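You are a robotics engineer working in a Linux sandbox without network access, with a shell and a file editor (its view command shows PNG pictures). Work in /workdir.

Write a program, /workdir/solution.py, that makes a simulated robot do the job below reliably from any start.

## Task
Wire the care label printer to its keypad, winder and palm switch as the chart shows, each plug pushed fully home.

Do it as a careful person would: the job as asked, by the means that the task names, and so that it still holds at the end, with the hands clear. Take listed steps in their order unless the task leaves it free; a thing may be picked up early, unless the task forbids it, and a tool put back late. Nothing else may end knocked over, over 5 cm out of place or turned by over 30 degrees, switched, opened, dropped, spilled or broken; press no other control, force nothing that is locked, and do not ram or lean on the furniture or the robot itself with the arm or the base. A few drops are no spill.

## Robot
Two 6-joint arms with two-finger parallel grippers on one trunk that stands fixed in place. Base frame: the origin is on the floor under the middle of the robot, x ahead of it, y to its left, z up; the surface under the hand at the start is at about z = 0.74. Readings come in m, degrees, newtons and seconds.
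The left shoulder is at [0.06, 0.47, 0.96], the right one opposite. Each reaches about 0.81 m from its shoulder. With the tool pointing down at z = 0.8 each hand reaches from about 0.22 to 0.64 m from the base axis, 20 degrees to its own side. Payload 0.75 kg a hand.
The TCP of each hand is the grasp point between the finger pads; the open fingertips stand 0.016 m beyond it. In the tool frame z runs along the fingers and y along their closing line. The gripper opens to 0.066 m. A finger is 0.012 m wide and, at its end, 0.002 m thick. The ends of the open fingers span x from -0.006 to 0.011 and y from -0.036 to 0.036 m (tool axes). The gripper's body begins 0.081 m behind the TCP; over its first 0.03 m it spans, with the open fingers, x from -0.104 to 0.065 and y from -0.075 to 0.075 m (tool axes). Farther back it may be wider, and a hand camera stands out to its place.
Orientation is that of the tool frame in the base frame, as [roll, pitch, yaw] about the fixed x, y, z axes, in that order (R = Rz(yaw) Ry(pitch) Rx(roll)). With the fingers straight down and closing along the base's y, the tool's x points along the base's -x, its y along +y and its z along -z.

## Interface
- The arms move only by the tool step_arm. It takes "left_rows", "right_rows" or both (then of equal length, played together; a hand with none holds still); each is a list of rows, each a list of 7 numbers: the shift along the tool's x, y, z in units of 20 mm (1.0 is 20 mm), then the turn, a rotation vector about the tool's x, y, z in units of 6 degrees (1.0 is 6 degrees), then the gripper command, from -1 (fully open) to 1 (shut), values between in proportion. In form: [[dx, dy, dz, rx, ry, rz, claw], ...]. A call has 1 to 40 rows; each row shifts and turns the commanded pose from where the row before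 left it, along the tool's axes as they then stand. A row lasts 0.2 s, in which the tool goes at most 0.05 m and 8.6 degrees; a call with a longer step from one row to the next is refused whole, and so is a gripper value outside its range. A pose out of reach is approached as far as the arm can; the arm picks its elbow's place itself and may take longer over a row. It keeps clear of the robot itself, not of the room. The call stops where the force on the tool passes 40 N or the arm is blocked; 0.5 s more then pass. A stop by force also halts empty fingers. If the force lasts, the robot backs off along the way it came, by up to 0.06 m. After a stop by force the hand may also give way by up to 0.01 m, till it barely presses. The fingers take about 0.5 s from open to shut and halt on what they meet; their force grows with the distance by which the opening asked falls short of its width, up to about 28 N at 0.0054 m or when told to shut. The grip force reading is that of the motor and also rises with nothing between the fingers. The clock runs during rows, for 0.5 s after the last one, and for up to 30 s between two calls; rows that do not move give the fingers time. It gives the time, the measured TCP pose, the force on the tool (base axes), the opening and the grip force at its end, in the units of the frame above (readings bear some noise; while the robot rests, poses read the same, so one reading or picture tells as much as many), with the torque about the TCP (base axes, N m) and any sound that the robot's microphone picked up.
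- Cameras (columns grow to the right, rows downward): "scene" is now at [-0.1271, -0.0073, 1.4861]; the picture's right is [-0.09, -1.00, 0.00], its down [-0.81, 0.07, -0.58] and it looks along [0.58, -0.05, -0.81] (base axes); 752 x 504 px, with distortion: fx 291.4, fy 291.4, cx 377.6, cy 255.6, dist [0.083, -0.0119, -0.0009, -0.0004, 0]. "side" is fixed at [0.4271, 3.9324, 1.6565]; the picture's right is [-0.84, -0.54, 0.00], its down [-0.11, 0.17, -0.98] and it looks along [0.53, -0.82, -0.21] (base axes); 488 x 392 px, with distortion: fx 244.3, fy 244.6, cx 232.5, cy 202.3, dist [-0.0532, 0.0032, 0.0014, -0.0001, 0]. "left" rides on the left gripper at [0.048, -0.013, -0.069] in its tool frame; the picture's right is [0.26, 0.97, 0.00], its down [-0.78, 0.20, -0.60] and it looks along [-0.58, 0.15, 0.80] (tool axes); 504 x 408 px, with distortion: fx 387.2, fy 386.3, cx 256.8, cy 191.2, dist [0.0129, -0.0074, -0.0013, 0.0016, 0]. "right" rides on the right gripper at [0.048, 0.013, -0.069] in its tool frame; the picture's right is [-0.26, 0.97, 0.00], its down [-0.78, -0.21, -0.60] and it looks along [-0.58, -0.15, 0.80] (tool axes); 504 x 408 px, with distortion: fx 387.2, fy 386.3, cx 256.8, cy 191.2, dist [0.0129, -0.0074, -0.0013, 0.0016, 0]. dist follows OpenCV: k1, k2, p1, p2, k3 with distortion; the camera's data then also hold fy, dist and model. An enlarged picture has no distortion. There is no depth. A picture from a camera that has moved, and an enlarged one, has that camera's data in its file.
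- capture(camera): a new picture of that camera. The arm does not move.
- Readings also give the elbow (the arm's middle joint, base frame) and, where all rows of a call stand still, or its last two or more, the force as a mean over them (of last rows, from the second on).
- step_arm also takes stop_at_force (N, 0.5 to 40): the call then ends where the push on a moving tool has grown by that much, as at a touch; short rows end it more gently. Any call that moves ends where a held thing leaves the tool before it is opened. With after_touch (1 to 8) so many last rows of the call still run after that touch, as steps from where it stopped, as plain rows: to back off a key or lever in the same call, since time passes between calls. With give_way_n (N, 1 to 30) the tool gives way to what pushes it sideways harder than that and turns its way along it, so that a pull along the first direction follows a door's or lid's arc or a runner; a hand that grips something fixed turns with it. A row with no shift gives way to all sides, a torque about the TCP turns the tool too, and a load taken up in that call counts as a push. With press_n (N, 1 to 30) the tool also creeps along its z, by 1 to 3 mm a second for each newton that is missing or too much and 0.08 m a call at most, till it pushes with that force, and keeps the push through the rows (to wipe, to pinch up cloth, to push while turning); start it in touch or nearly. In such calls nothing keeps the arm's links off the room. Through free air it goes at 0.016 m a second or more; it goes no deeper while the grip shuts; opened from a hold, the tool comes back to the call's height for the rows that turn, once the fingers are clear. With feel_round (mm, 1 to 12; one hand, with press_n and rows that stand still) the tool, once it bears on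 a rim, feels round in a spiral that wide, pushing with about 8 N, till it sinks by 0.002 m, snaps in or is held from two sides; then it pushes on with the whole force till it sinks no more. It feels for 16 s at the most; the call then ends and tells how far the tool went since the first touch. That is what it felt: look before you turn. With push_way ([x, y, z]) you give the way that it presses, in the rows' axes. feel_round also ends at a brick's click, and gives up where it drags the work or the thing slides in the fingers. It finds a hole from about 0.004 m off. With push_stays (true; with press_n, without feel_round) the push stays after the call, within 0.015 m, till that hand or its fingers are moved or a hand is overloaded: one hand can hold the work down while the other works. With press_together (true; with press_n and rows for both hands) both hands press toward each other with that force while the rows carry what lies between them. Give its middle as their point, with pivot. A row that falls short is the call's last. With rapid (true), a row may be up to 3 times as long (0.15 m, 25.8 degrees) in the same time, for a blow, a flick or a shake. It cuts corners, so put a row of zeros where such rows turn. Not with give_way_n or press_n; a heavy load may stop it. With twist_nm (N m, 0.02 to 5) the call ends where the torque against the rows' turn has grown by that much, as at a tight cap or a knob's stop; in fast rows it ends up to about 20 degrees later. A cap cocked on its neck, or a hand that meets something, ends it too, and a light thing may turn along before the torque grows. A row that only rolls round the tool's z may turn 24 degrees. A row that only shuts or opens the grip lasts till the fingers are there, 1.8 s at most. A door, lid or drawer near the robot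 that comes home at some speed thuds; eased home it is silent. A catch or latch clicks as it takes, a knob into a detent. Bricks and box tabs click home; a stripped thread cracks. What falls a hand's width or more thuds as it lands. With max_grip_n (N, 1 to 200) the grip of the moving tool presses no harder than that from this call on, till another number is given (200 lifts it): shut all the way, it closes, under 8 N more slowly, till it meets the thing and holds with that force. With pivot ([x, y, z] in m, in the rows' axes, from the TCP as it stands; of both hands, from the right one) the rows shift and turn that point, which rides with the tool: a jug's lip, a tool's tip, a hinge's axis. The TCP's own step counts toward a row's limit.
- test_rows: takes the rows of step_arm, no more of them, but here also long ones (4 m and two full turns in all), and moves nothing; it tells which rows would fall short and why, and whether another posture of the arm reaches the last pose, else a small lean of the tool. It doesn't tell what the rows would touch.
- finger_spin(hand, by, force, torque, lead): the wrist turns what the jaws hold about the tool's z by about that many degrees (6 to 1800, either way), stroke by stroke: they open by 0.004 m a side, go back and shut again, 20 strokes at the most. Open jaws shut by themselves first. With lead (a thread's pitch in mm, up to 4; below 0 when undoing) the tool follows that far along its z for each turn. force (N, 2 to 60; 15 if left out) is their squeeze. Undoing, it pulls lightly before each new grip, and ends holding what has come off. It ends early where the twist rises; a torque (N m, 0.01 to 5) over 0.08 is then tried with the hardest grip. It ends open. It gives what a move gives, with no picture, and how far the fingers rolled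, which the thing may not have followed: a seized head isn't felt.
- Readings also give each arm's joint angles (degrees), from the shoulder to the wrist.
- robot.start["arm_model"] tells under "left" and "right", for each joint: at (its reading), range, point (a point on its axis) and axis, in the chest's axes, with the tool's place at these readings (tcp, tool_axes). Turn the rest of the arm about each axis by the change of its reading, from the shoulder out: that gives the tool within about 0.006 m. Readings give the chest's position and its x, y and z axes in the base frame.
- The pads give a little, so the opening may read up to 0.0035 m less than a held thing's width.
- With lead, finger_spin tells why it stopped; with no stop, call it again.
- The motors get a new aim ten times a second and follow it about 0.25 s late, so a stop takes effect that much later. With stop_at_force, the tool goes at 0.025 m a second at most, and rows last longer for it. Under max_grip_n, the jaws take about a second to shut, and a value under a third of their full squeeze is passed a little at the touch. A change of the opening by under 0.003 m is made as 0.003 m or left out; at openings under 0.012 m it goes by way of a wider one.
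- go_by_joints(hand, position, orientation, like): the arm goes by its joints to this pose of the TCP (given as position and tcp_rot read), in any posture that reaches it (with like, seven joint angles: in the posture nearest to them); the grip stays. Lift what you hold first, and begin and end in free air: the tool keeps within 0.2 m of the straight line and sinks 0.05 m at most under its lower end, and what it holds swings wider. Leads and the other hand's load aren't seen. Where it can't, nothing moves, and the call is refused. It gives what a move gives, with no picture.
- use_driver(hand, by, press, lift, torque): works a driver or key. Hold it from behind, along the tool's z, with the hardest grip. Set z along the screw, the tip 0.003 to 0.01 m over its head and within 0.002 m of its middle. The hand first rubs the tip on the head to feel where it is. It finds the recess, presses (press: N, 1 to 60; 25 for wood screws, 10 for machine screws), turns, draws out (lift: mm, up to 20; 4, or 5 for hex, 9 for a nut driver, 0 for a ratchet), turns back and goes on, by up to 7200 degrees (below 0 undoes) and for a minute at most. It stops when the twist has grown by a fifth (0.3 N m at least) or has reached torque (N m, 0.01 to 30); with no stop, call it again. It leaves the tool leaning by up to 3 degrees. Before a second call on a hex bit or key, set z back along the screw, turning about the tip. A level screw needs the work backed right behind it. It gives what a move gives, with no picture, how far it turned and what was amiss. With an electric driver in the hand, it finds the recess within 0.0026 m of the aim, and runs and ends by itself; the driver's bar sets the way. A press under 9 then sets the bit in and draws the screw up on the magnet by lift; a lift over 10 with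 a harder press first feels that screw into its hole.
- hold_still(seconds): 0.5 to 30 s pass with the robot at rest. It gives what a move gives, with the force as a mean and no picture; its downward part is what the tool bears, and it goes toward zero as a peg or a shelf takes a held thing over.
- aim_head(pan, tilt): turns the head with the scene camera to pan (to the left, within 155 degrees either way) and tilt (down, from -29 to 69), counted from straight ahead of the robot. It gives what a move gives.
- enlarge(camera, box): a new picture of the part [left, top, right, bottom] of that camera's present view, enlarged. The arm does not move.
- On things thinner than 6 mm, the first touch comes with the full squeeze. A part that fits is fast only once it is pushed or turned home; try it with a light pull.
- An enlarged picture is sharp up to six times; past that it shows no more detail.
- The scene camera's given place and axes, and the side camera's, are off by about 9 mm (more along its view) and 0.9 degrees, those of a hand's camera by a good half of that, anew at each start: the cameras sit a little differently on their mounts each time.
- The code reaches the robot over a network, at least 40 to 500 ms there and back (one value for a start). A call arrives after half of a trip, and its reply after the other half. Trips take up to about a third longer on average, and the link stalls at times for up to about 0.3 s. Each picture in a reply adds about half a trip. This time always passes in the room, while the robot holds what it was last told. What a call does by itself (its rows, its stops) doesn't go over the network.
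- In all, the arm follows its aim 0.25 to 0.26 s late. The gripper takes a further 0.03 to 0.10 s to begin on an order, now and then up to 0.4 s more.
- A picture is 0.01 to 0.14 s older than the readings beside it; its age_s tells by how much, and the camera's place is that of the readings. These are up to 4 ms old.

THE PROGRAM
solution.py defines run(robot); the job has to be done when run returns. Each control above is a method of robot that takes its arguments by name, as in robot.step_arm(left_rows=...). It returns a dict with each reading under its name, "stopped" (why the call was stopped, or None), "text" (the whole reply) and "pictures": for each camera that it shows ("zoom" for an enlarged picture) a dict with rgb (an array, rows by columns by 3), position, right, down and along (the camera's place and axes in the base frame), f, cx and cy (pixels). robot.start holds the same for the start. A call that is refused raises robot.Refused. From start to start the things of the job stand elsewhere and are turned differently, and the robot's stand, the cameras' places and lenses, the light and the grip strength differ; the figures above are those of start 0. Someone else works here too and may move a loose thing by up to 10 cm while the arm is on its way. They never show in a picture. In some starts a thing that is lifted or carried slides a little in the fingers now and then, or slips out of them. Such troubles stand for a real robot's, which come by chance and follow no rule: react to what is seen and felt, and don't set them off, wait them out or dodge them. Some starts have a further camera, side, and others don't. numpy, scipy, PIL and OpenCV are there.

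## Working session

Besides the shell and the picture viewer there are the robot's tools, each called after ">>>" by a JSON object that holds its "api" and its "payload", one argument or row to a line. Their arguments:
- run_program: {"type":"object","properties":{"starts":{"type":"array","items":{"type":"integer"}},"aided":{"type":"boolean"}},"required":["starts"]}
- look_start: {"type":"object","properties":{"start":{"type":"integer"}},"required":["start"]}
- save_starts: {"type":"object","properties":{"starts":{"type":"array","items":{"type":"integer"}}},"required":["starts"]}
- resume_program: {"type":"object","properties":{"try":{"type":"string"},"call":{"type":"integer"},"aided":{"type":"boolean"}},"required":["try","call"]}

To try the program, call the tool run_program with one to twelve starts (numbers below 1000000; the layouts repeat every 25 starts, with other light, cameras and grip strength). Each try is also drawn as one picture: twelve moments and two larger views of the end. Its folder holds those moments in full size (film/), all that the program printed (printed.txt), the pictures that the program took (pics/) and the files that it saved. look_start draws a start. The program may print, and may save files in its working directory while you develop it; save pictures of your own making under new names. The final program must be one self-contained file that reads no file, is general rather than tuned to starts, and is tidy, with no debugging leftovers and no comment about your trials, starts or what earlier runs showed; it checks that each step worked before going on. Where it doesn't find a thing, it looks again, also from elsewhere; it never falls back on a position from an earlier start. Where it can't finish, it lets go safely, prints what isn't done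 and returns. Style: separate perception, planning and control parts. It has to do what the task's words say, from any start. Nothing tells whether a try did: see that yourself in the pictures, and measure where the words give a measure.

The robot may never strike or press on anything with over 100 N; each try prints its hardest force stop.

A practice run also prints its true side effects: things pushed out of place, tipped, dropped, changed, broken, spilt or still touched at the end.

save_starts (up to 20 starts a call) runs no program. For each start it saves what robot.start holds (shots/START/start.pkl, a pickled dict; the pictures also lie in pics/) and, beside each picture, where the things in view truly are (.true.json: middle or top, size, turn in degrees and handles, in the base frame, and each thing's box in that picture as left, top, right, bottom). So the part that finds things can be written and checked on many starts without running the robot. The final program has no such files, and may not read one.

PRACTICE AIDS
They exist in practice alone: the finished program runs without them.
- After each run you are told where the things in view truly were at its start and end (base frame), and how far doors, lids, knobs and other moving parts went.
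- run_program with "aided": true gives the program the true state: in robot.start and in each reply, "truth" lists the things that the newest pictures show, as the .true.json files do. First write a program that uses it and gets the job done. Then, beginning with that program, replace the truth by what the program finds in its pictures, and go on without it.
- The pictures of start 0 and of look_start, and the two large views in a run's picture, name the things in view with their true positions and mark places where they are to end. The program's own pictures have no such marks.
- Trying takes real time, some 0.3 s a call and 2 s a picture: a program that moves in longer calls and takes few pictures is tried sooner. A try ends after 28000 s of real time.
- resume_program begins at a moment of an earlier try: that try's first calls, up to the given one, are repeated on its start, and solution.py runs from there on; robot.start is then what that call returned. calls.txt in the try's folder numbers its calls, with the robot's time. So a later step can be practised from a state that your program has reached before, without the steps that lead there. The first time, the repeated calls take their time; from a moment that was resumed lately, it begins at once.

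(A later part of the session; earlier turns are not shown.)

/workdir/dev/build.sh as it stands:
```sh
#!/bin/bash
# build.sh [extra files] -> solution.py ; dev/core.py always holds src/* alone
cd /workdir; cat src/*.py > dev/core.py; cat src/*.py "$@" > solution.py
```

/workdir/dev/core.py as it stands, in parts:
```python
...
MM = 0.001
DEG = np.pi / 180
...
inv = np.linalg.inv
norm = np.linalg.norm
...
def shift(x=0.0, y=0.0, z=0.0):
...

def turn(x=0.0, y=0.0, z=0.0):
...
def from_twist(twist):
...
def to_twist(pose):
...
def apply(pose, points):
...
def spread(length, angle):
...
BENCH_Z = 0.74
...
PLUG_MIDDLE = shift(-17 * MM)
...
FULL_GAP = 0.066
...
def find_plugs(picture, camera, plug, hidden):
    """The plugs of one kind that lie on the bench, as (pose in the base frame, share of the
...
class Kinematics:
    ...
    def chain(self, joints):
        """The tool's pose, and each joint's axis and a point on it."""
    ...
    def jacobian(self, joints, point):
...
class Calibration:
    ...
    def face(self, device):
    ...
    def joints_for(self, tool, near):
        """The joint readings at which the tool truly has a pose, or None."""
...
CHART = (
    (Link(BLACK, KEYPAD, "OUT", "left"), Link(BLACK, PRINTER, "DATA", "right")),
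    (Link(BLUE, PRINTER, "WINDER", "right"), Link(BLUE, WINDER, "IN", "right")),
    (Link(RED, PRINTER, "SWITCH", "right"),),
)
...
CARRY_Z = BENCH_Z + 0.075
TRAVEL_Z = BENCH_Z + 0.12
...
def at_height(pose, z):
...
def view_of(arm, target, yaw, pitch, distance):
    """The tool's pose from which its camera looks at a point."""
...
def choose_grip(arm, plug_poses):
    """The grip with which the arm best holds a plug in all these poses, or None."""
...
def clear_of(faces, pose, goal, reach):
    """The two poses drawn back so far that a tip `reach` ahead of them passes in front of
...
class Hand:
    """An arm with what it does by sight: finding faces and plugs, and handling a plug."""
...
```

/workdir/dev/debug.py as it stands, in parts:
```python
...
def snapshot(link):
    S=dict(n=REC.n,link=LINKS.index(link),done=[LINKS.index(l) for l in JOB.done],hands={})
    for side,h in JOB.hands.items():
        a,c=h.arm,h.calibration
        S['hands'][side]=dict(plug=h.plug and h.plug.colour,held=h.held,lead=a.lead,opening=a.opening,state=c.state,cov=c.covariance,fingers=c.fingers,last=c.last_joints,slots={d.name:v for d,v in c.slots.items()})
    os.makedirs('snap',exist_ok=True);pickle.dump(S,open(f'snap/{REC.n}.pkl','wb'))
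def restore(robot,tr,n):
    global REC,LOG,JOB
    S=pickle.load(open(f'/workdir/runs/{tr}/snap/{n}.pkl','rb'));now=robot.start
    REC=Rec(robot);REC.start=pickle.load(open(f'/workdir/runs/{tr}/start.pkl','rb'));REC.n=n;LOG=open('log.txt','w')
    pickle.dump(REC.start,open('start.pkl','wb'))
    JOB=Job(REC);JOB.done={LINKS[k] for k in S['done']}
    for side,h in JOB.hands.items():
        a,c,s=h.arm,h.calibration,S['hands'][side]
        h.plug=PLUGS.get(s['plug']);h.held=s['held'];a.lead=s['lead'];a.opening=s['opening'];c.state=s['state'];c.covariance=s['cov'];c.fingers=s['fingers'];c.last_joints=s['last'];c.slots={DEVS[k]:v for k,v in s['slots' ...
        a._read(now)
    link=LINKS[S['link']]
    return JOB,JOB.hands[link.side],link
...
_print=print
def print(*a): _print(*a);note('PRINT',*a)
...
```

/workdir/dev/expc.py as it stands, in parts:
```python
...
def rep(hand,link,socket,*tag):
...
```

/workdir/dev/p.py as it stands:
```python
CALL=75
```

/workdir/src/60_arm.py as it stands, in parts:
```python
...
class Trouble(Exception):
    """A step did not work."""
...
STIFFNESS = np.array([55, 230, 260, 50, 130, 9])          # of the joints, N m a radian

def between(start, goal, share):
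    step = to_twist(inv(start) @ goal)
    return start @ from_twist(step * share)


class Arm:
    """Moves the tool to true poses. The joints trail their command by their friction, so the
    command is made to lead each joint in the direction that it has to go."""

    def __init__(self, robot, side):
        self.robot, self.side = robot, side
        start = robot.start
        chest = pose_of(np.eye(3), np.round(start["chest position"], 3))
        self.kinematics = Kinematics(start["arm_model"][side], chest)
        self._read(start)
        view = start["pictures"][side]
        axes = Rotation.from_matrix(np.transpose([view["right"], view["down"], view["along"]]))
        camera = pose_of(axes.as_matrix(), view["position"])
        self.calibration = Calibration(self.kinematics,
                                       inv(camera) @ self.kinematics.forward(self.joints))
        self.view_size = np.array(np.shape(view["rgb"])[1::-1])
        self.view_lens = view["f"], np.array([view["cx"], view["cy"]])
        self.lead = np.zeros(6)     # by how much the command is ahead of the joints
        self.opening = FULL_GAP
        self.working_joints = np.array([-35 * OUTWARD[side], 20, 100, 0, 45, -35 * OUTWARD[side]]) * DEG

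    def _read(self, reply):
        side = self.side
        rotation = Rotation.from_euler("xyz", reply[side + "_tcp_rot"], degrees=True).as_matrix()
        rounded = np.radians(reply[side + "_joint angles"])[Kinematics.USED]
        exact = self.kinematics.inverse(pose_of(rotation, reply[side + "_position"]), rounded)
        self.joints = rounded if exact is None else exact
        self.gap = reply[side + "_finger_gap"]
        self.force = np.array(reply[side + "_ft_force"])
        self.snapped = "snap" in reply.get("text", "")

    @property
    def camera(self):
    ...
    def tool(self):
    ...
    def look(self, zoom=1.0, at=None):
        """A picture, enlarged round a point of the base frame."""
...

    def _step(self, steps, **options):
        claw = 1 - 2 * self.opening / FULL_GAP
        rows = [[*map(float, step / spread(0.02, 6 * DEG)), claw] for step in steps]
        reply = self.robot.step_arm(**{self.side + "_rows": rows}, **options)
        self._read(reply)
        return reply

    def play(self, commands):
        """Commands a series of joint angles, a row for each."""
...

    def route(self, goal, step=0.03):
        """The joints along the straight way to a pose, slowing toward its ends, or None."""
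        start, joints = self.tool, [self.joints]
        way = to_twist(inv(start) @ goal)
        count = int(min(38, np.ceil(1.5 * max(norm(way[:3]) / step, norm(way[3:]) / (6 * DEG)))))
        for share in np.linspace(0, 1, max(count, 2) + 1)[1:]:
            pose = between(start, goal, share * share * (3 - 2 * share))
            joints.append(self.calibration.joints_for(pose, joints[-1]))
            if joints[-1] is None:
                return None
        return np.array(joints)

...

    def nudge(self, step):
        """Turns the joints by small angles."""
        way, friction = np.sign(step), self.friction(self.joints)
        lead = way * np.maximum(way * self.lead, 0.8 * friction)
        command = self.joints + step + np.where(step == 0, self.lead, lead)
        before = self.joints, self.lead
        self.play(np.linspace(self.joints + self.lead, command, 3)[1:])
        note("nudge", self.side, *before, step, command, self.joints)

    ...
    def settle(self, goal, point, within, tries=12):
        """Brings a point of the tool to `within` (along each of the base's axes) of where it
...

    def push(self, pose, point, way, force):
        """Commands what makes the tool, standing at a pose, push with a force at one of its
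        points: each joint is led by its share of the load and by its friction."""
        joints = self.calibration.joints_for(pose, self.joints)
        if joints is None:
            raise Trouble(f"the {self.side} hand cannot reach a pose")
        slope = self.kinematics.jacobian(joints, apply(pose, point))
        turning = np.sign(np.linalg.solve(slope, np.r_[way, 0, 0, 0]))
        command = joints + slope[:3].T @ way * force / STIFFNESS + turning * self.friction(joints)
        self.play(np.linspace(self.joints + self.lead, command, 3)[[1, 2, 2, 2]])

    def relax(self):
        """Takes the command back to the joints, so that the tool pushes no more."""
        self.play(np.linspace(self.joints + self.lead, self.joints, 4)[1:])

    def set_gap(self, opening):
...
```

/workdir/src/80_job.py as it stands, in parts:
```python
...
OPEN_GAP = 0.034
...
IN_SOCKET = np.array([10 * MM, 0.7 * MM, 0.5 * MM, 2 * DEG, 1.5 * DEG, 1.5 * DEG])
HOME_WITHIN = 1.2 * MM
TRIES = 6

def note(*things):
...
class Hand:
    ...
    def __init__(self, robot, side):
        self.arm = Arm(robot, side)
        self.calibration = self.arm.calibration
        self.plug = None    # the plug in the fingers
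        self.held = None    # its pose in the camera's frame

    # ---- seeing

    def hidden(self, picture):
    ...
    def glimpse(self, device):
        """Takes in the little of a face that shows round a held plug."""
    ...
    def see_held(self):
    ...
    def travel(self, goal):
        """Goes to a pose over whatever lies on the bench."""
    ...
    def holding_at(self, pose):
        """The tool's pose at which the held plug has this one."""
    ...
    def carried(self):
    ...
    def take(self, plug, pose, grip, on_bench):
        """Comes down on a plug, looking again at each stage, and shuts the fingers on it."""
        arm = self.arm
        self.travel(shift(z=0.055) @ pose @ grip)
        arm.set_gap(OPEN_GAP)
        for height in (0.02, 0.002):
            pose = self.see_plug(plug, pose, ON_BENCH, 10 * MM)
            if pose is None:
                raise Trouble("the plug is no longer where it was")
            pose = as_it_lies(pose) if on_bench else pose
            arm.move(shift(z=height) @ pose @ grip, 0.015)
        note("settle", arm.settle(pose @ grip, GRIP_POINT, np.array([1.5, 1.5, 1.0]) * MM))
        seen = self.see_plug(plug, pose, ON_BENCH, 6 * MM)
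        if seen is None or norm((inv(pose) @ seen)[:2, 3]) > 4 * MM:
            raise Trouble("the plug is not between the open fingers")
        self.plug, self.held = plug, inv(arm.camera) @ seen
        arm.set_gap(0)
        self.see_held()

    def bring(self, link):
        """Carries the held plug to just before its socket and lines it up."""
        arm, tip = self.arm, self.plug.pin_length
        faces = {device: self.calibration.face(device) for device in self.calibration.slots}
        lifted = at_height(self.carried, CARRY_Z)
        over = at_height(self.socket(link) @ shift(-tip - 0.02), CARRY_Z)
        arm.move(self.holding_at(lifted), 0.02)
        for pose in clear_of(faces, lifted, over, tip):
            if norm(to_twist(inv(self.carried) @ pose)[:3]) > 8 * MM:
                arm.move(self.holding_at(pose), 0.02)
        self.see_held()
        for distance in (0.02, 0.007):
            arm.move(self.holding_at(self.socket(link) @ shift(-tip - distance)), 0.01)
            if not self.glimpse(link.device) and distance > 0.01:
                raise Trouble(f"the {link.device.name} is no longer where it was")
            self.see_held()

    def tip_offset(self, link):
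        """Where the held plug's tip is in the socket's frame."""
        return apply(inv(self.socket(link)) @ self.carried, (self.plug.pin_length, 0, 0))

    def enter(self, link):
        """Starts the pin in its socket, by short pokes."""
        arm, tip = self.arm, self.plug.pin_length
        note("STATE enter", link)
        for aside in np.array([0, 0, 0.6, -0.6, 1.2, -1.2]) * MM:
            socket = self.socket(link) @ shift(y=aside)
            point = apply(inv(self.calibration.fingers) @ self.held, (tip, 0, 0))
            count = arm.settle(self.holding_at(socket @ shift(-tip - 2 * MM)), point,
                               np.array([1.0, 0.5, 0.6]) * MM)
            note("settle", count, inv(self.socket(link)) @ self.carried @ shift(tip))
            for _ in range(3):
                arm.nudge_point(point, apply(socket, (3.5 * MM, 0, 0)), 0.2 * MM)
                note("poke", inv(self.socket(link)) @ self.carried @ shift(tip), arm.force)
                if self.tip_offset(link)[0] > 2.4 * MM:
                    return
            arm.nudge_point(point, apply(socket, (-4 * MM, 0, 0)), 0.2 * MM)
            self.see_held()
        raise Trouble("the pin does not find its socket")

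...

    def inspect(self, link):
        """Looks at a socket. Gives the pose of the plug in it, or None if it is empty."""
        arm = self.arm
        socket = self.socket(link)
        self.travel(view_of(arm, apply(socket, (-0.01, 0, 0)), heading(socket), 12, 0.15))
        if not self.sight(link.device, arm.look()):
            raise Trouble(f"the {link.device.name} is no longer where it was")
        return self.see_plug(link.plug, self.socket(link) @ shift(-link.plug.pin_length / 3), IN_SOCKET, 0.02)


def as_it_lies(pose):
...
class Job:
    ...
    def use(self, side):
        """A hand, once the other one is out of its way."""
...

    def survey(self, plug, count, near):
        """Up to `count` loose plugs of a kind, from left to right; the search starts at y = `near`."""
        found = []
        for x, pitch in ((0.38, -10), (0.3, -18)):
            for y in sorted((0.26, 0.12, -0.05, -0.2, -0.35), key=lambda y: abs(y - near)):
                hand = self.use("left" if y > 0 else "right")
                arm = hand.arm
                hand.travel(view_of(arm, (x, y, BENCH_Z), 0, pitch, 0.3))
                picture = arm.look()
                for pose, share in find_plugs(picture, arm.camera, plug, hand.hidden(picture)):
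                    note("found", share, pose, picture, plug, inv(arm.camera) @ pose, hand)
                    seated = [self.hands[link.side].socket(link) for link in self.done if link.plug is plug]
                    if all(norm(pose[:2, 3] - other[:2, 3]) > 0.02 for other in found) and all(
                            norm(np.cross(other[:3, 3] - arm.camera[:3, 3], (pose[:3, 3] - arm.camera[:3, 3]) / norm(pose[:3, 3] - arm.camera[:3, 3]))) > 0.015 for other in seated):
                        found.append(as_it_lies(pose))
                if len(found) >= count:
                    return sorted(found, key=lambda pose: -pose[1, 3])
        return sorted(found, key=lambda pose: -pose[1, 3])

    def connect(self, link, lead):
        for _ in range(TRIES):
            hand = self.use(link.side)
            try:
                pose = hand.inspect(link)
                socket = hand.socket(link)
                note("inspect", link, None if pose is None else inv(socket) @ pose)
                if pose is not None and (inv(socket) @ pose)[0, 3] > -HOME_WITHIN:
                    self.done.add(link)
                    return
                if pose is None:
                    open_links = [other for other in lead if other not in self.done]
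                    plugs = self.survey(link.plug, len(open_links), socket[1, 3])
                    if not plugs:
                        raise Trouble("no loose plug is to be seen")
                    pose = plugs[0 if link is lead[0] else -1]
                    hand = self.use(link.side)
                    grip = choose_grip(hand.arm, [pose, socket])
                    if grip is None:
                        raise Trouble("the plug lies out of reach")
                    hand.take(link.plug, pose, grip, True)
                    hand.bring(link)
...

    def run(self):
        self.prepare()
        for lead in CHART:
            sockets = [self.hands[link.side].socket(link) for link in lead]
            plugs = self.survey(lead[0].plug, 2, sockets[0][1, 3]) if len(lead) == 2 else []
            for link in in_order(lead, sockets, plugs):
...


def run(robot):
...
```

```bash
cd /workdir && python3 - <<'EOF'
s=open('src/60_arm.py').read()
s=s.replace('''        self.snapped = "snap" in reply.get("text", "")
''','')
s=s.replace('''        self.opening = FULL_GAP
        self.working''','''        self.opening = FULL_GAP
        self.snapped = False        # whether a snap has been heard since this was cleared
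        self.working''')
s=s.replace('''    def _step(self, steps, **options):
        claw = 1 - 2 * self.opening / FULL_GAP
        rows = [[*map(float, step / spread(0.02, 6 * DEG)), claw] for step in steps]
        reply = self.robot.step_arm(**{self.side + "_rows": rows}, **options)
        self._read(reply)
        return reply
''','''    def _step(self, steps):
        claw = 1 - 2 * self.opening / FULL_GAP
        rows = [[*map(float, step / spread(0.02, 6 * DEG)), claw] for step in steps]
        reply = self.robot.step_arm(**{self.side + "_rows": rows})
        self._read(reply)
        self.snapped |= any(line.startswith("heard") and "snap" in line
                            for line in reply["text"].splitlines())
        return reply
''')
a=s.index('    def route(self');b=s.index('    def nudge(self')
s=s[:a]+'''    def route(self, poses):
        """The joints for a series of poses."""
        route = [self.joints]
        for pose in poses:
            route.append(self.calibration.joints_for(pose, route[-1]))
            if route[-1] is None:
                raise Trouble(f"the {self.side} hand cannot reach a pose")
        return np.array(route[1:])

    def leads(self, route, lead):
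        """For each step of a route, the lead that makes up for the joints' friction."""
        leads = [lead]
        for before, joints in zip(route, route[1:]):
            friction = self.friction(joints)
            leads.append(np.clip(leads[-1] + 30 * (joints - before), -friction, friction))
        return np.array(leads[1:])

    def move(self, goal, step=0.03):
        """Goes straight to a pose, slowing toward the ends of the way."""
        start = self.tool
        way = to_twist(inv(start) @ goal)
        count = np.clip(np.ceil(1.5 * max(norm(way[:3]) / step, norm(way[3:]) / (6 * DEG))), 2, 38)
        shares = np.linspace(0, 1, int(count) + 1)
        route = self.route([start @ from_twist(way * s * s * (3 - 2 * s)) for s in shares])
        leads = self.leads(route, self.lead)
        commands = list(route[1:] + leads)
        self.play(commands + commands[-1:])
        running = np.abs(route[-1] - route[len(route) // 2]) > 1.0 * DEG
        self.lead = np.where(running, leads[-1], self.lead)

'''+s[b:]
a=s.index('    def push(self');b=s.index('    def relax(self')
s=s[:a]+'''    def push(self, poses, point, way, force):
        """Leads the tool through poses while one of its points pushes with a force: each
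        joint's command is further ahead by what its share of that load bends it."""
        route = self.route(poses)
        slope = self.kinematics.jacobian(route[-1], apply(poses[-1], point))
        ahead = np.sign(np.linalg.solve(slope, np.r_[way, 0, 0, 0])) * self.friction(route[0])
        self.play(route[1:] + self.leads(route, ahead) + slope[:3].T @ way * force / STIFFNESS)

'''+s[b:]
a=s.index('def between(');b=s.index('class Arm:')
s=s[:a]+s[b:]
open('src/60_arm.py','w').write(s)

s=open('src/80_job.py').read()
a=s.index('    def enter(self');b=s.index('    def inspect(self')
s=s[:a]+'''    def stroke(self, socket, force, stride, rocking):
        """Pushes the held plug on along a socket's axis, rocking it so that it does not bind."""
        depth = (inv(socket) @ self.carried)[0, 3]
        poses = []
        for share in np.linspace(0, 1, 9):
            rock = turn(y=2 * rocking * np.sin(2 * np.pi * share), z=rocking * np.sin(4 * np.pi * share))
            poses.append(self.holding_at(socket @ shift(depth + stride * share) @ PLUG_MIDDLE
                                         @ rock @ inv(PLUG_MIDDLE)))
        self.arm.push(poses, self.in_tool(PLUG_MIDDLE[:3, 3]), socket[:3, 0], force)

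    def push_home(self, link):
        """Pushes, harder whenever the plug stalls, till it snaps home. Gives False if the pin
        has missed its socket."""
        arm, socket = self.arm, self.socket(link)
        note("STATE push", link)
        force, stride = 2.0, 2 * MM
        arm.snapped = False
        while force < MOST_PUSH:
            before = self.tip_offset(link)[0]
            self.stroke(socket, force, stride, 1 * DEG)
            note("push", force, stride * 1000, arm.snapped, inv(socket) @ self.carried @ shift(self.plug.pin_length), arm.force)
            if arm.snapped:
                return True
            depth, *aside = self.tip_offset(link)
            if depth < 0.25 * MM * force:
                return False
            if depth > self.plug.pin_length + 6 * MM or norm(aside) > 6 * MM:
                raise Trouble(f"the plug slips or the {link.device.name} gives way")
            if depth - before < 1 * MM:
                force += 3 if force < 7 else 1.5
            stride = np.clip(depth - before + 0.5 * MM, 0.5 * MM, 4 * MM if force < 7 else 2 * MM)
        raise Trouble("the plug does not go home")

    def insert(self, link):
        """Starts the pin in its socket, aiming anew after a miss, and pushes it home."""
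        arm, tip = self.arm, self.plug.pin_length
        for aside in np.array([0, 0, 1, -1, 2, -2]) * MM:
            self.line_up(link, 11 * MM)
            note("STATE enter", link)
            socket = self.socket(link) @ shift(y=aside)
            goal = self.holding_at(socket @ shift(-tip - 2.5 * MM))
            arm.move(goal, 0.004)
            count = arm.settle(goal, self.in_tool((tip, 0, 0)), np.array([1.2, 0.9, 0.9]) * MM)
            note("settle", count, inv(self.socket(link)) @ self.carried @ shift(tip))
            self.stroke(socket, 1.0, 2 * MM - self.tip_offset(link)[0], 0)
            note("poke", inv(self.socket(link)) @ self.carried @ shift(tip), arm.force)
            if self.push_home(link):
                return
            arm.relax()
        raise Trouble("the pin does not find its socket")

    def let_go(self):
        arm = self.arm
        self.plug = None
        arm.relax()
        arm.set_gap(OPEN_GAP)
        arm.move(at_height(shift(-0.005) @ arm.tool, max(TRAVEL_Z, arm.tool[2, 3])), 0.02)
        arm.set_gap(FULL_GAP)

    def give_up(self, link):
        """Frees the hand. A plug that no socket holds is first laid back on the bench."""
        arm = self.arm
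        if self.plug and arm.gap > 0.012:
            depth, *aside = self.tip_offset(link)
            lifted = self.carried[2, 3] > BENCH_Z + 0.015
            if lifted and (depth < 4 * MM or norm(aside) > 0.03):
                arm.relax()
                arm.move(self.holding_at(self.carried @ shift(min(0, -depth - 0.015))), 0.01)
                self.carry(self.taken_from)
                arm.move(self.holding_at(shift(z=1.5 * MM) @ self.taken_from), 0.015)
        self.let_go()

'''+s[b:]
a=s.index('    def bring(self');b=s.index('    def tip_offset(self')
s=s[:a]+'''    def carry(self, goal):
        """Lifts the held plug and takes it to over a pose, clear of the devices."""
        arm = self.arm
        faces = {device: self.calibration.face(device) for device in self.calibration.slots}
        lifted, over = at_height(self.carried, CARRY_Z), at_height(goal, CARRY_Z)
        arm.move(self.holding_at(lifted), 0.02)
        for pose in clear_of(faces, lifted, over, self.plug.pin_length):
            if norm(to_twist(inv(self.carried) @ pose)[:3]) > 8 * MM:
                arm.move(self.holding_at(pose), 0.02)

    def line_up(self, link, distance):
        """Holds the pin's tip a distance before its socket, and looks at both."""
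        self.arm.move(self.holding_at(self.socket(link) @ shift(-self.plug.pin_length - distance)), 0.01)
        seen = self.glimpse(link.device)
        self.see_held()
        return seen

    def bring(self, link):
        self.carry(self.socket(link) @ shift(-self.plug.pin_length - 0.022))
        self.see_held()
        if not self.line_up(link, 0.022):
            raise Trouble(f"the {link.device.name} is no longer where it was")

    def in_tool(self, point):
        """A point of the held plug, in the tool's frame."""
        return apply(inv(self.calibration.fingers) @ self.held, point)

'''+s[b:]
s=s.replace("self.plug, self.held = plug, inv(arm.camera) @ seen\n        arm.set_gap(0)","self.plug, self.held, self.taken_from = plug, inv(arm.camera) @ seen, seen\n        arm.set_gap(0)")
s=s.replace("        self.held = None    # its pose in the camera's frame\n","        self.held = None    # its pose in the camera's frame\n        self.taken_from = None\n")
s=s.replace("HOME_WITHIN = 1.2 * MM\n","MOST_PUSH = 19\n")
a=s.index('    def survey(self');b=s.index('    def run(self')
s=s[:a]+'''    def survey(self, plug, count, near):
        """Up to `count` loose plugs of a kind, from left to right; the search starts at y = `near`."""
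        found = []
        for x, pitch in ((0.38, -10), (0.3, -18)):
            for y in sorted((0.26, 0.12, -0.05, -0.2, -0.35), key=lambda y: abs(y - near)):
                hand = self.use("left" if y > 0 else "right")
                arm = hand.arm
                hand.travel(view_of(arm, (x, y, BENCH_Z), 0, pitch, 0.3))
                picture = arm.look()
                for pose, share in find_plugs(picture, arm.camera, plug, hand.hidden(picture)):
                    note("found", share, pose, picture, plug, inv(arm.camera) @ pose, hand)
                    if share > 0.72 and self.lies_loose(pose, arm.camera) and all(
                            norm(pose[:2, 3] - other[:2, 3]) > 0.02 for other in found):
                        found.append(as_it_lies(pose))
                if len(found) >= count:
                    return sorted(found, key=lambda pose: -pose[1, 3])
        return sorted(found, key=lambda pose: -pose[1, 3])

    def lies_loose(self, pose, camera):
        """Whether what looks like a plug on the bench is neither a part of a device nor a plug
        in a socket."""
        middle = (pose @ PLUG_MIDDLE)[:3, 3]
        ray = (middle - camera[:3, 3]) / norm(middle - camera[:3, 3])
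        for link in itertools.chain(*CHART):
            hand = self.hands[link.side]
            x, y, _ = apply(inv(hand.calibration.face(link.device)), middle)
            if x > -0.005 and abs(y) < link.device.width / 2 * MM + 0.03:
                return False
            seated = (hand.socket(link) @ PLUG_MIDDLE)[:3, 3]
            if link in self.done and norm(np.cross(seated - camera[:3, 3], ray)) < 0.012:
                return False
        return True

    def fetch(self, link, lead):
        """Finds a link's plug on the bench and takes it."""
        socket = self.hands[link.side].socket(link)
        plugs = self.survey(link.plug, sum(other not in self.done for other in lead), socket[1, 3])
        if not plugs:
            raise Trouble("no loose plug is to be seen")
        pose = plugs[0 if link is lead[0] else -1]
        hand = self.use(link.side)
        grip = choose_grip(hand.arm, [pose, socket])
        if grip is None:
            raise Trouble("the plug lies out of reach")
        hand.take(link.plug, pose, grip, True)

    def connect(self, link, lead):
        snapped = False
        for _ in range(TRIES):
            hand = self.use(link.side)
            try:
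                pose = hand.inspect(link)
                socket = hand.socket(link)
                note("inspect", link, None if pose is None else inv(socket) @ pose)
                if pose is None:
                    snapped = False
                    self.fetch(link, lead)
                    hand.bring(link)
                    hand.insert(link)
                elif (inv(socket) @ pose)[0, 3] > (-3 * MM if snapped else -0.6 * MM):
                    self.done.add(link)
                    return
                else:
                    hand.take(link.plug, pose, choose_grip(hand.arm, [socket]), False)
                    hand.push_home(link)
                snapped = hand.arm.snapped
                hand.let_go()
            except Trouble as trouble:
                print(f"{link}: {trouble}")
                hand.give_up(link)

'''+s[b:]
open('src/80_job.py','w').write(s)
s=open('dev/debug.py').read()
s=s.replace("held=h.held,lead","held=h.held,taken=h.taken_from,lead").replace("h.held=s['held'];","h.held=s['held'];h.taken_from=s.get('taken');")
open('dev/debug.py','w').write(s)
EOF
dev/build.sh dev/debug.py && python3 -c "import solution"
```

```text
(no output)
```

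>>> {"api": "run_program", "payload": {
  "starts": [1,2,3,4]
}}

```text
start 1: the program ran to its end; ended at 448 s after 325 calls; force stops 0; side effects: none; picture: runs/019_start1/film.png
truly, at the start (base frame, m): black lead middle [0.351, 0.072, 0.743]; black plug middle [0.423, 0.178, 0.747], turned -80.0 degrees; black plug middle [0.455, -0.004, 0.747], turned -80.0 degrees; blue lead middle [0.358, -0.283, 0.743]; blue plug middle [0.441, -0.195, 0.747], turned -84.0 degrees; blue plug middle [0.457, -0.354, 0.747], turned -84.0 degrees; red lead middle [0.329, -0.295, 0.743]; red plug middle [0.434, -0.131, 0.747], turned -83.0 degrees; palm switch middle [0.454, -0.456, 0.77], turned -83.0 degrees; label winder middle [0.58, -0.387, 0.807], turned -88.0 degrees; label keypad middle [0.566, 0.081, 0.782], turned -96.0 degrees; care label printer middle [0.586, -0.145, 0.82], turned -85.0 degrees
truly, at the end (base frame, m): black lead middle [0.406, 0.004, 0.767]; black plug middle [0.488, 0.089, 0.784], turned -96.0 degrees; black plug middle [0.501, -0.078, 0.784], turned -85.0 degrees; blue lead middle [0.427, -0.311, 0.774]; blue plug middle [0.525, -0.226, 0.785], turned -85.0 degrees; blue plug middle [0.512, -0.39, 0.785], turned -88.0 degrees; red lead middle [0.369, -0.295, 0.752]; red plug middle [0.518, -0.151, 0.785], turned -85.0 degrees; palm switch middle [0.454, -0.456, 0.77], turned -83.0 degrees; label winder middle [0.58, -0.387, 0.807], turned -88.0 degrees; care label printer middle [0.586, -0.145, 0.82], turned -85.0 degrees; label keypad middle [0.566, 0.081, 0.782], turned -96.0 degrees
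done: black plug in OUT of the keypad
done: black plug in DATA of the printer
done: blue plug in WINDER of the printer
done: blue plug in IN of the winder
done: red plug in SWITCH of the printer

start 2: the program ran to its end; ended at 396 s after 293 calls; force stops 0; side effects: none; picture: runs/019_start2/film.png
truly, at the start (base frame, m): black lead middle [0.337, 0.033, 0.743]; black plug middle [0.39, 0.151, 0.747], turned -70.0 degrees; black plug middle [0.453, -0.023, 0.747], turned -70.0 degrees; blue lead middle [0.302, -0.283, 0.743]; blue plug middle [0.402, -0.215, 0.747], turned -98.0 degrees; blue plug middle [0.385, -0.375, 0.747], turned -99.0 degrees; red lead middle [0.298, -0.317, 0.743]; red plug middle [0.409, -0.151, 0.747], turned -78.0 degrees; palm switch middle [0.423, -0.477, 0.77], turned -84.0 degrees; label winder middle [0.583, -0.357, 0.807], turned -94.0 degrees; care label printer middle [0.559, -0.151, 0.82], turned -90.0 degrees; label keypad middle [0.587, 0.09, 0.782], turned -84.0 degrees
truly, at the end (base frame, m): black lead middle [0.404, 0.004, 0.766]; black plug middle [0.509, 0.082, 0.785], turned -84.0 degrees; black plug middle [0.48, -0.076, 0.784], turned -90.0 degrees; blue lead middle [0.407, -0.292, 0.773]; blue plug middle [0.49, -0.226, 0.785], turned -90.0 degrees; blue plug middle [0.515, -0.353, 0.785], turned -93.0 degrees; red lead middle [0.348, -0.302, 0.752]; red plug middle [0.491, -0.151, 0.785], turned -90.0 degrees; palm switch middle [0.423, -0.477, 0.77], turned -84.0 degrees; label winder middle [0.583, -0.357, 0.807], turned -94.0 degrees; care label printer middle [0.559, -0.151, 0.82], turned -90.0 degrees; label keypad middle [0.587, 0.09, 0.782], turned -84.0 degrees
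done: black plug in OUT of the keypad
done: black plug in DATA of the printer
done: blue plug in WINDER of the printer
done: blue plug in IN of the winder
done: red plug in SWITCH of the printer

start 3: the program ran to its end; ended at 720 s after 384 calls; force stops 0; side effects: none; picture: runs/019_start3/film.png
truly, at the start (base frame, m): black lead middle [0.271, -0.007, 0.743]; black plug middle [0.341, 0.101, 0.747], turned -79.0 degrees; black plug middle [0.377, -0.08, 0.747], turned -79.0 degrees; blue lead middle [0.348, -0.291, 0.743]; blue plug middle [0.438, -0.208, 0.747], turned -88.0 degrees; blue plug middle [0.443, -0.368, 0.747], turned -88.0 degrees; red lead middle [0.312, -0.29, 0.743]; red plug middle [0.443, -0.146, 0.747], turned -92.0 degrees; label winder middle [0.587, -0.369, 0.807], turned -82.0 degrees; palm switch middle [0.409, -0.47, 0.77], turned -92.0 degrees; label keypad middle [0.551, 0.078, 0.782], turned -83.0 degrees; care label printer middle [0.586, -0.149, 0.82], turned -83.0 degrees
truly, at the end (base frame, m): black lead middle [0.404, -0.015, 0.766]; black plug middle [0.489, 0.072, 0.784], turned -84.0 degrees; black plug middle [0.499, -0.085, 0.785], turned -83.0 degrees; blue lead middle [0.432, -0.314, 0.774]; blue plug middle [0.529, -0.232, 0.785], turned -83.0 degrees; blue plug middle [0.52, -0.379, 0.785], turned -82.0 degrees; red lead middle [0.351, -0.296, 0.752]; red plug middle [0.519, -0.157, 0.785], turned -83.0 degrees; palm switch middle [0.409, -0.47, 0.77], turned -92.0 degrees; label winder middle [0.587, -0.369, 0.807], turned -82.0 degrees; care label printer middle [0.587, -0.149, 0.82], turned -83.0 degrees; label keypad middle [0.568, 0.08, 0.782], turned -84.0 degrees
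black plug in OUT of the keypad: the plug slips or the keypad gives way
black plug in OUT of the keypad: the plug lies out of reach
done: black plug in OUT of the keypad
done: black plug in DATA of the printer
done: blue plug in WINDER of the printer
done: blue plug in IN of the winder
done: red plug in SWITCH of the printer

start 4: the program ran to its end; ended at 523 s after 326 calls; force stops 0; side effects: none; picture: runs/019_start4/film.png
truly, at the start (base frame, m): black lead middle [0.243, -0.046, 0.743]; black plug middle [0.325, 0.053, 0.747], turned -86.0 degrees; black plug middle [0.339, -0.132, 0.747], turned -86.0 degrees; blue lead middle [0.335, -0.261, 0.743]; blue plug middle [0.436, -0.231, 0.747], turned -124.0 degrees; blue plug middle [0.398, -0.376, 0.747], turned -118.0 degrees; red lead middle [0.328, -0.312, 0.743]; red plug middle [0.425, -0.144, 0.747], turned -78.0 degrees; label keypad middle [0.566, 0.074, 0.782], turned -76.0 degrees; care label printer middle [0.56, -0.15, 0.82], turned -90.0 degrees; palm switch middle [0.463, -0.467, 0.77], turned -80.0 degrees; label winder middle [0.592, -0.358, 0.807], turned -85.0 degrees
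truly, at the end (base frame, m): black lead middle [0.392, -0.016, 0.763]; black plug middle [0.49, 0.057, 0.785], turned -76.0 degrees; black plug middle [0.481, -0.076, 0.784], turned -89.0 degrees; blue lead middle [0.415, -0.302, 0.774]; blue plug middle [0.492, -0.225, 0.785], turned -90.0 degrees; blue plug middle [0.525, -0.363, 0.785], turned -85.0 degrees; red lead middle [0.365, -0.304, 0.752]; red plug middle [0.492, -0.15, 0.785], turned -90.0 degrees; palm switch middle [0.463, -0.467, 0.77], turned -80.0 degrees; label winder middle [0.592, -0.358, 0.807], turned -85.0 degrees; care label printer middle [0.56, -0.15, 0.82], turned -90.0 degrees; label keypad middle [0.567, 0.075, 0.782], turned -77.0 degrees
done: black plug in OUT of the keypad
done: black plug in DATA of the printer
done: blue plug in WINDER of the printer
done: blue plug in IN of the winder
done: red plug in SWITCH of the printer
```

```bash
cd /workdir && cp solution.py dev/good_019.py
cat > dev/sumlog.py <<'EOF'
import sys,re,glob
for d in sorted(sum([glob.glob(f'/workdir/runs/{a}*') for a in sys.argv[1:]],[])):
    print('==',d.split('/')[-1]);line='';L=open(d+'/log.txt').read().split('\n')
    for k,l in enumerate(L):
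        w=l.replace('[',' ').replace(']',' ').split()
        if len(w)<3: continue
        t=w[2]
        if t=='inspect':
            if w[-1]!='None': line+=f' INSP({w[-6]},{w[-5]},{w[-4]},p{w[-2]})';print(line);line=''
            else: line+=('\n' if line else '')+f'{w[0]} {w[6]}:'
        elif t=='poke': line+=f' poke({w[3]},{w[4]},{w[5]})'
        elif t=='push':
            if w[5]=='True' or 'push' not in L[k+1]+L[k+2]: line+=f' F{w[3]}{"*" if w[5]=="True" else ""}@{w[0]}({w[6]},{w[7]},{w[8]})'
        elif t=='settle' and int(w[3])>5: line+=f' settle{w[3]}'
        elif t=='PRINT' and 'done' not in l: line+=' !!'+l.split(': ',1)[-1]+f'@{w[0]}'
        elif t in('stopped',) or (t=='heard:' and w[3]!='snap') or 'short' in l: line+=' !'+' '.join(w[2:9])+f'@{w[0]}'
        elif t=='no': line+=f' nosight@{w[0]}'
        elif t=='glimpse' and (w[4]=='None' or int(w[4])<2): line+=' noglimpse'
        elif t=='plug' and .3<float(w[3])<.75: line+=f' share{w[3]}@{w[0]}'
    print(line,L[-2].split()[:2])
EOF
python3 dev/sumlog.py 019; grep -v ' sight' runs/019_start3/log.txt | sed -n '8,62p' | cut -c1-140
```

```text
== 019_start1
42 OUT: poke(-0.2,2.,-2.1) F2.0@68(-0.2,2.1,-1.8) poke(-0.,2.1,-1.4) F11.0*@83(8.6,0.7,-0.4) INSP(-0.6,0.1,0.3,p-0.4)
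96 DATA: settle9 settle6 poke(1.2,0.7,0.1) F9.5*@141(9.4,-0.1,0.) INSP(0.1,-0.2,0.3,p-0.8)
157 WINDER: poke(1.5,0.,0.9) F14.0*@199(31.1,1.3,1.4) INSP(0.2,0.2,0.4,p0.4)
211 IN: settle9 poke(0.5,-1.6,-1.6) F14.0*@263(32.3,0.6,0.6) INSP(0.5,0.2,0.4,p0.2)
275 SWITCH: poke(3.3,0.1,0.9) F11.0*@315(31.8,-0.1,1.1) INSP(0.1,0.2,0.4,p0.5)
 ['325', '447.7']
== 019_start2
42 OUT: settle6 poke(1.1,-0.2,0.1) F9.5*@78(8.6,0.3,0.2) share0.73@86 INSP(-0.7,0.3,-0.6,p2.7)
92 DATA: poke(1.,-0.7,-1.3) F9.5*@126(9.2,-0.4,-0.8) INSP(-0.2,-0.2,0.2,p-0.6)
142 IN: poke(1.9,0.4,1.3) F12.5*@184(30.8,0.5,1.) INSP(-0.,0.1,0.2,p0.5)
196 WINDER: poke(2.8,-0.5,0.) F9.5*@233(31.1,-0.1,-0.5) INSP(0.4,0.2,0.2,p0.4)
245 SWITCH: poke(1.5,-1.,-0.) F11.0*@283(30.5,1.,0.6) INSP(0.4,0.2,0.2,p0.5)
 ['293', '395.9']
== 019_start3
44 OUT: share0.72@59 share0.63@64 poke(1.1,-0.9,-0.3) F9.5@81(15.2,-0.8,2.4) !!the plug slips or the keypad gives way@81 INSP(-7.1,0.1,0.4,p-1.3)
 F8.0*@107(16.2,1.9,-0.1) share0.59@115
115 OUT: !!the plug lies out of reach@144 INSP(-0.3,-0.,0.3,p-0.5)
158 DATA: settle7 poke(-0.4,-2.3,-4.6) F2.0@191(-0.4,-3.,-3.8) settle12 poke(1.7,0.3,0.9) F8.0*@214(8.8,0.4,0.8) INSP(0.,0.1,0.6,p-0.5)
230 WINDER: poke(2.1,-0.,0.3) F11.0*@272(30.9,0.7,0.7) INSP(0.3,0.2,0.3,p0.6)
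284 IN: poke(0.,-0.,-1.8) F11.0*@325(31.1,0.6,0.5) INSP(0.2,0.1,0.4,p0.3)
337 SWITCH: poke(4.4,0.5,1.1) F8.0*@374(30.6,0.7,-0.) INSP(-0.3,0.4,0.4,p0.1)
 ['384', '720.0']
== 019_start4
51 DATA: poke(0.,-1.8,-2.) F11.0*@88(8.5,0.9,-0.1) INSP(-1.,-0.3,0.3,p-1.6)
101 OUT: share0.65@116 poke(-0.9,-1.3,0.5) F2.0@132(-0.3,-0.9,0.4) poke(1.1,-0.1,0.5) F11.0*@146(10.3,1.5,0.1) share0.73@153 INSP(-0.6,0.5,-0.2,p2.7)
163 WINDER: poke(3.4,-0.3,0.7) F9.5*@200(31.7,0.3,0.4) INSP(0.5,0.1,0.3,p0.3)
213 IN: settle12 poke(0.,-0.5,-3.5) F11.0*@264(32.2,0.6,0.1) INSP(0.2,0.1,0.4,p0.4)
276 SWITCH: poke(1.3,-1.,0.5) F12.5*@316(31.6,1.2,1.7) INSP(0.5,0.1,0.3,p0.)
 ['326', '523.3']
44 92.2 inspect black plug in OUT of the keypad None
47 98.2 found 0.92 [359.3 111.3 748.   -1.4   1.2  12.1]
50 108.2 found 0.66 [ 543.6 -152.3  742.8   -0.6    3.5  -81.2]
50 108.2 found 0.99 [404.  -88.3 748.    0.4   1.    9.4]
55 122.4 plug 1.0 [-0.7  0.6 -0.9  1.2  1.1 -0.4]
57 125.0 plug 0.99 [-0.8  0.3  0.1  1.6 -0.3  0.3]
58 127.2 settle 0
59 127.2 plug 0.72 [ 0.   0.4 -0.5  2.3  0.9  0.8]
61 129.8 plug 0.77 [-1.8 -0.7  0.6 -1.4  0.5  0.8]
64 135.8 plug 0.63 [ 0.   0.9 -4.4  0.4 -1.3  3.1]
66 138.4 glimpse keypad 3 [-0.5 -0.   0.4  0.   0.1 -0.1]
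67 138.4 plug 0.81 [ -0.2  -1.2   1.2  -0.  -10.   -2.6]
69 141.5 glimpse keypad 3 [-0.4  0.2 -0.1 -0.  -0.   0.1]
70 141.5 plug 0.96 [ -0.   -0.4   2.8  -2.7 -11.1  -1.8]
70 141.5 STATE enter black plug in OUT of the keypad
71 145.1 settle 0 [-1.4 -0.   0.   0.3  0.1  0.1]
72 147.6 poke [ 1.1 -0.9 -0.3 -0.  -0.1 -0.6] [-14.1  10.3   1.7]
72 147.6 STATE push black plug in OUT of the keypad
73 150.2 push 2.0 2.0 False [ 2.2 -0.5 -0.3 -0.1 -0.1 -0.4] [-13.3   9.5   1.3]
74 152.7 push 2.0 1.64 False [ 2.5 -0.4 -0.3  0.1 -0.  -0.2] [-16.6  11.7   2.3]
75 155.2 push 5.0 0.8 False [ 3.5  0.6 -0.2 -0.3 -0.1 -0.8] [-17.5  10.4   1. ]
76 157.8 push 5.0 1.51 False [ 4.8  0.2 -0.3  0.3 -0.2 -0.2] [-21.7  13.7   3.7]
77 160.3 push 5.0 1.77 False [ 4.6 -0.  -0.4  0.2  0.2 -0.2] [-23.2  15.4   4.5]
78 162.9 push 8.0 0.5 False [ 5.6  0.3  0.2  0.2 -0.4 -0.1] [-23.5  10.2   1.8]
79 165.5 push 9.5 1.46 False [ 7.8  0.6  0.9  0.1 -0.5 -0.3] [-25.8  11.4   2.5]
80 168.1 push 9.5 2.0 False [12.5  0.1  1.9 -0.1 -0.6 -0.4] [-25.4  10.9   1. ]
81 170.6 push 9.5 2.0 False [15.2 -0.8  2.4 -0.2 -0.7 -0. ] [-23.2   8.    2.4]
81 170.6 PRINT black plug in OUT of the keypad: the plug slips or the keypad gives way
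89 181.5 plug 0.85 [-4.1  0.1  0.4  0.6 -1.3 -2.9]
89 181.5 inspect black plug in OUT of the keypad [-7.1  0.1  0.4  0.6 -1.3 -2.9]
93 188.4 plug 1.0 [ 1.5  0.5 -2.4  1.2  1.6 -0.4]
95 191.0 plug 0.8 [-1.2  0.4  0.7  1.8 -1.3  0.7]
97 194.6 settle 1
98 194.6 plug 0.9 [-0.4 -0.8  0.8 -2.7 -2.1 -0.4]
100 197.2 plug 0.87 [ 0.5  0.2  0.3  0.  -0.6 -0.4]
100 197.2 STATE push black plug in OUT of the keypad
101 200.4 push 2.0 2.0 False [ 2.2 -0.5 -0.3  0.3  0.3 -0.5] [-13.6  10.1   2.9]
102 203.0 push 5.0 0.77 False [ 2.8 -0.4 -0.3  0.4  0.  -0.9] [-14.    8.2   0.3]
103 205.5 push 8.0 1.11 False [ 4.4 -0.1 -0.2  0.5  0.  -0.7] [-21.8  10.2   4.6]
104 208.2 push 8.0 2.0 False [ 7.9  0.6 -0.   0.4 -0.  -1.2] [-16.    4.7   0.3]
105 210.7 push 8.0 2.0 False [11.2  1.3 -0.2  0.5  0.1 -0.9] [-20.7   9.4   1.9]
106 213.2 push 8.0 2.0 False [13.7  1.9 -0.   0.4  0.2 -0.4] [-22.1  10.7   2.4]
107 215.8     heard: snap
107 215.8 push 8.0 2.0 True [16.2  1.9 -0.1  0.6  0.3 -0.7] [-21.3  11.1   4.3]
115 226.6 plug 0.59 [ 2.1 -0.9 -0.9  3.2  2.  -5. ]
115 226.6 inspect black plug in OUT of the keypad None
121 242.2 found 0.62 [ 542.9 -152.7  743.4    1.3    2.8  -83. ]
121 242.2 found 0.63 [533.5 -76.7 745.3   1.2   2.1  96.4]
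121 242.2 found 0.99 [405.5 -90.8 748.3   1.    0.3   2.2]
121 242.2 found 0.62 [569.8  67.8 746.   -0.4   5.9  -2.1]
124 251.0 found 0.81 [637.4 110.7 748.8   3.3  -4.3 101.7]
127 258.0 found 0.68 [ 574.3 -307.7  748.2    3.6   -0.5  156.2]
135 278.6 found 0.99 [405.7 -91.7 748.    0.5  -0.1   2.2]
141 294.6 found 0.96 [405.4 -91.7 747.1   0.    3.2   3.1]
144 301.7 PRINT black plug in OUT of the keypad: the plug lies out of reach
```

```bash
cd /workdir && cd runs/019_start3/dbg && ROT=1 SC=0.36 python3 /workdir/dev/mont.py /workdir/v/a.png 4 057.jpg 059.jpg 061.jpg 064.jpg 067.jpg 070.jpg 089.jpg 100.jpg 115.jpg ../../019_start2/dbg/086.jpg ../../019_start4/dbg/116.jpg ../../019_start4/dbg/153.jpg
```

```text
(no output)
```

View /workdir/v/a.png

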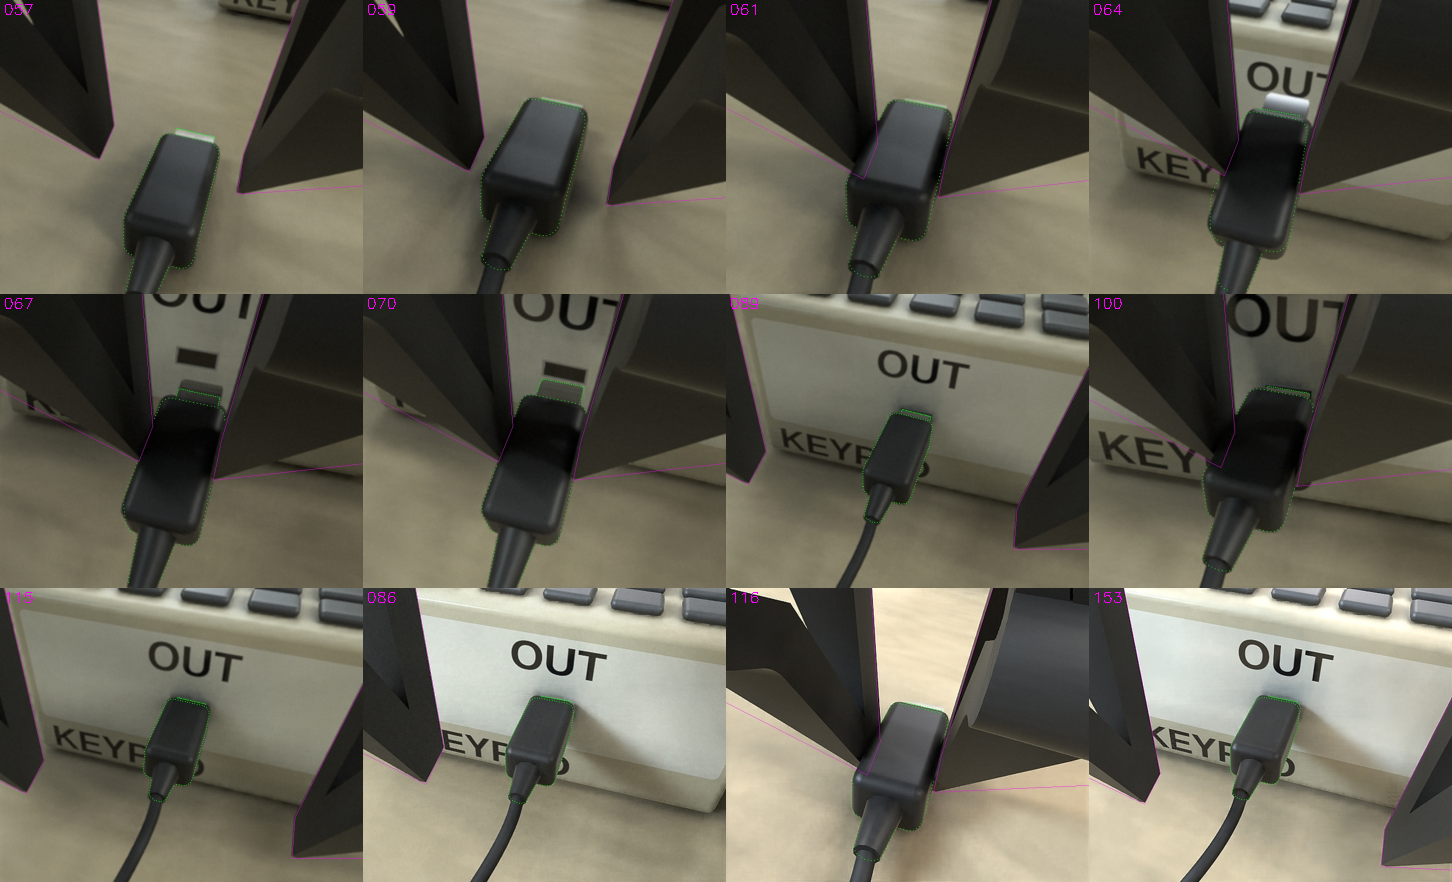

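```bash
cd /workdir && cat > dev/exp9.py <<'EOF'
def stroke(self, socket, force, stride, rocking):
    depth = (inv(socket) @ self.carried)[0, 3]
    poses = [];piv=shift(PIV*MM)
    for share in np.linspace(0, 1, 9):
        rock = turn(y=RP * rocking * np.sin(2 * np.pi * share), z=RY*rocking * np.sin(4 * np.pi * share))
        poses.append(self.holding_at(socket @ shift(depth + stride * share) @ piv @ rock @ inv(piv)))
    way=socket[:3,0]+(0,0,-DOWN)
    arm=self.arm;route=arm.route(poses)
    slope = arm.kinematics.jacobian(route[-1], apply(poses[-1], self.in_tool((APP*MM,0,0))))
    ahead = np.sign(np.linalg.solve(slope, np.r_[socket[:3,0], 0, 0, 0])) * arm.friction(route[0])
    arm.play(route[1:] + arm.leads(route, ahead) + slope[:3].T @ way * force / STIFFNESS)
    rep(self,LINK,socket,force,round(stride*1000,1))
Hand.stroke=stroke
def run(robot):
    global LINK
    job,hand,LINK=restore(robot,TRY,CALL)
    try: hand.push_home(LINK)
    except Trouble as t: _print(t)
EOF
echo "TRY='019_start3';CALL=72;PIV=-17;RP=2;RY=1;DOWN=.35;APP=5" > dev/p.py; dev/build.sh dev/debug.py dev/expc.py dev/exp9.py dev/p.py
```

```text
(no output)
```

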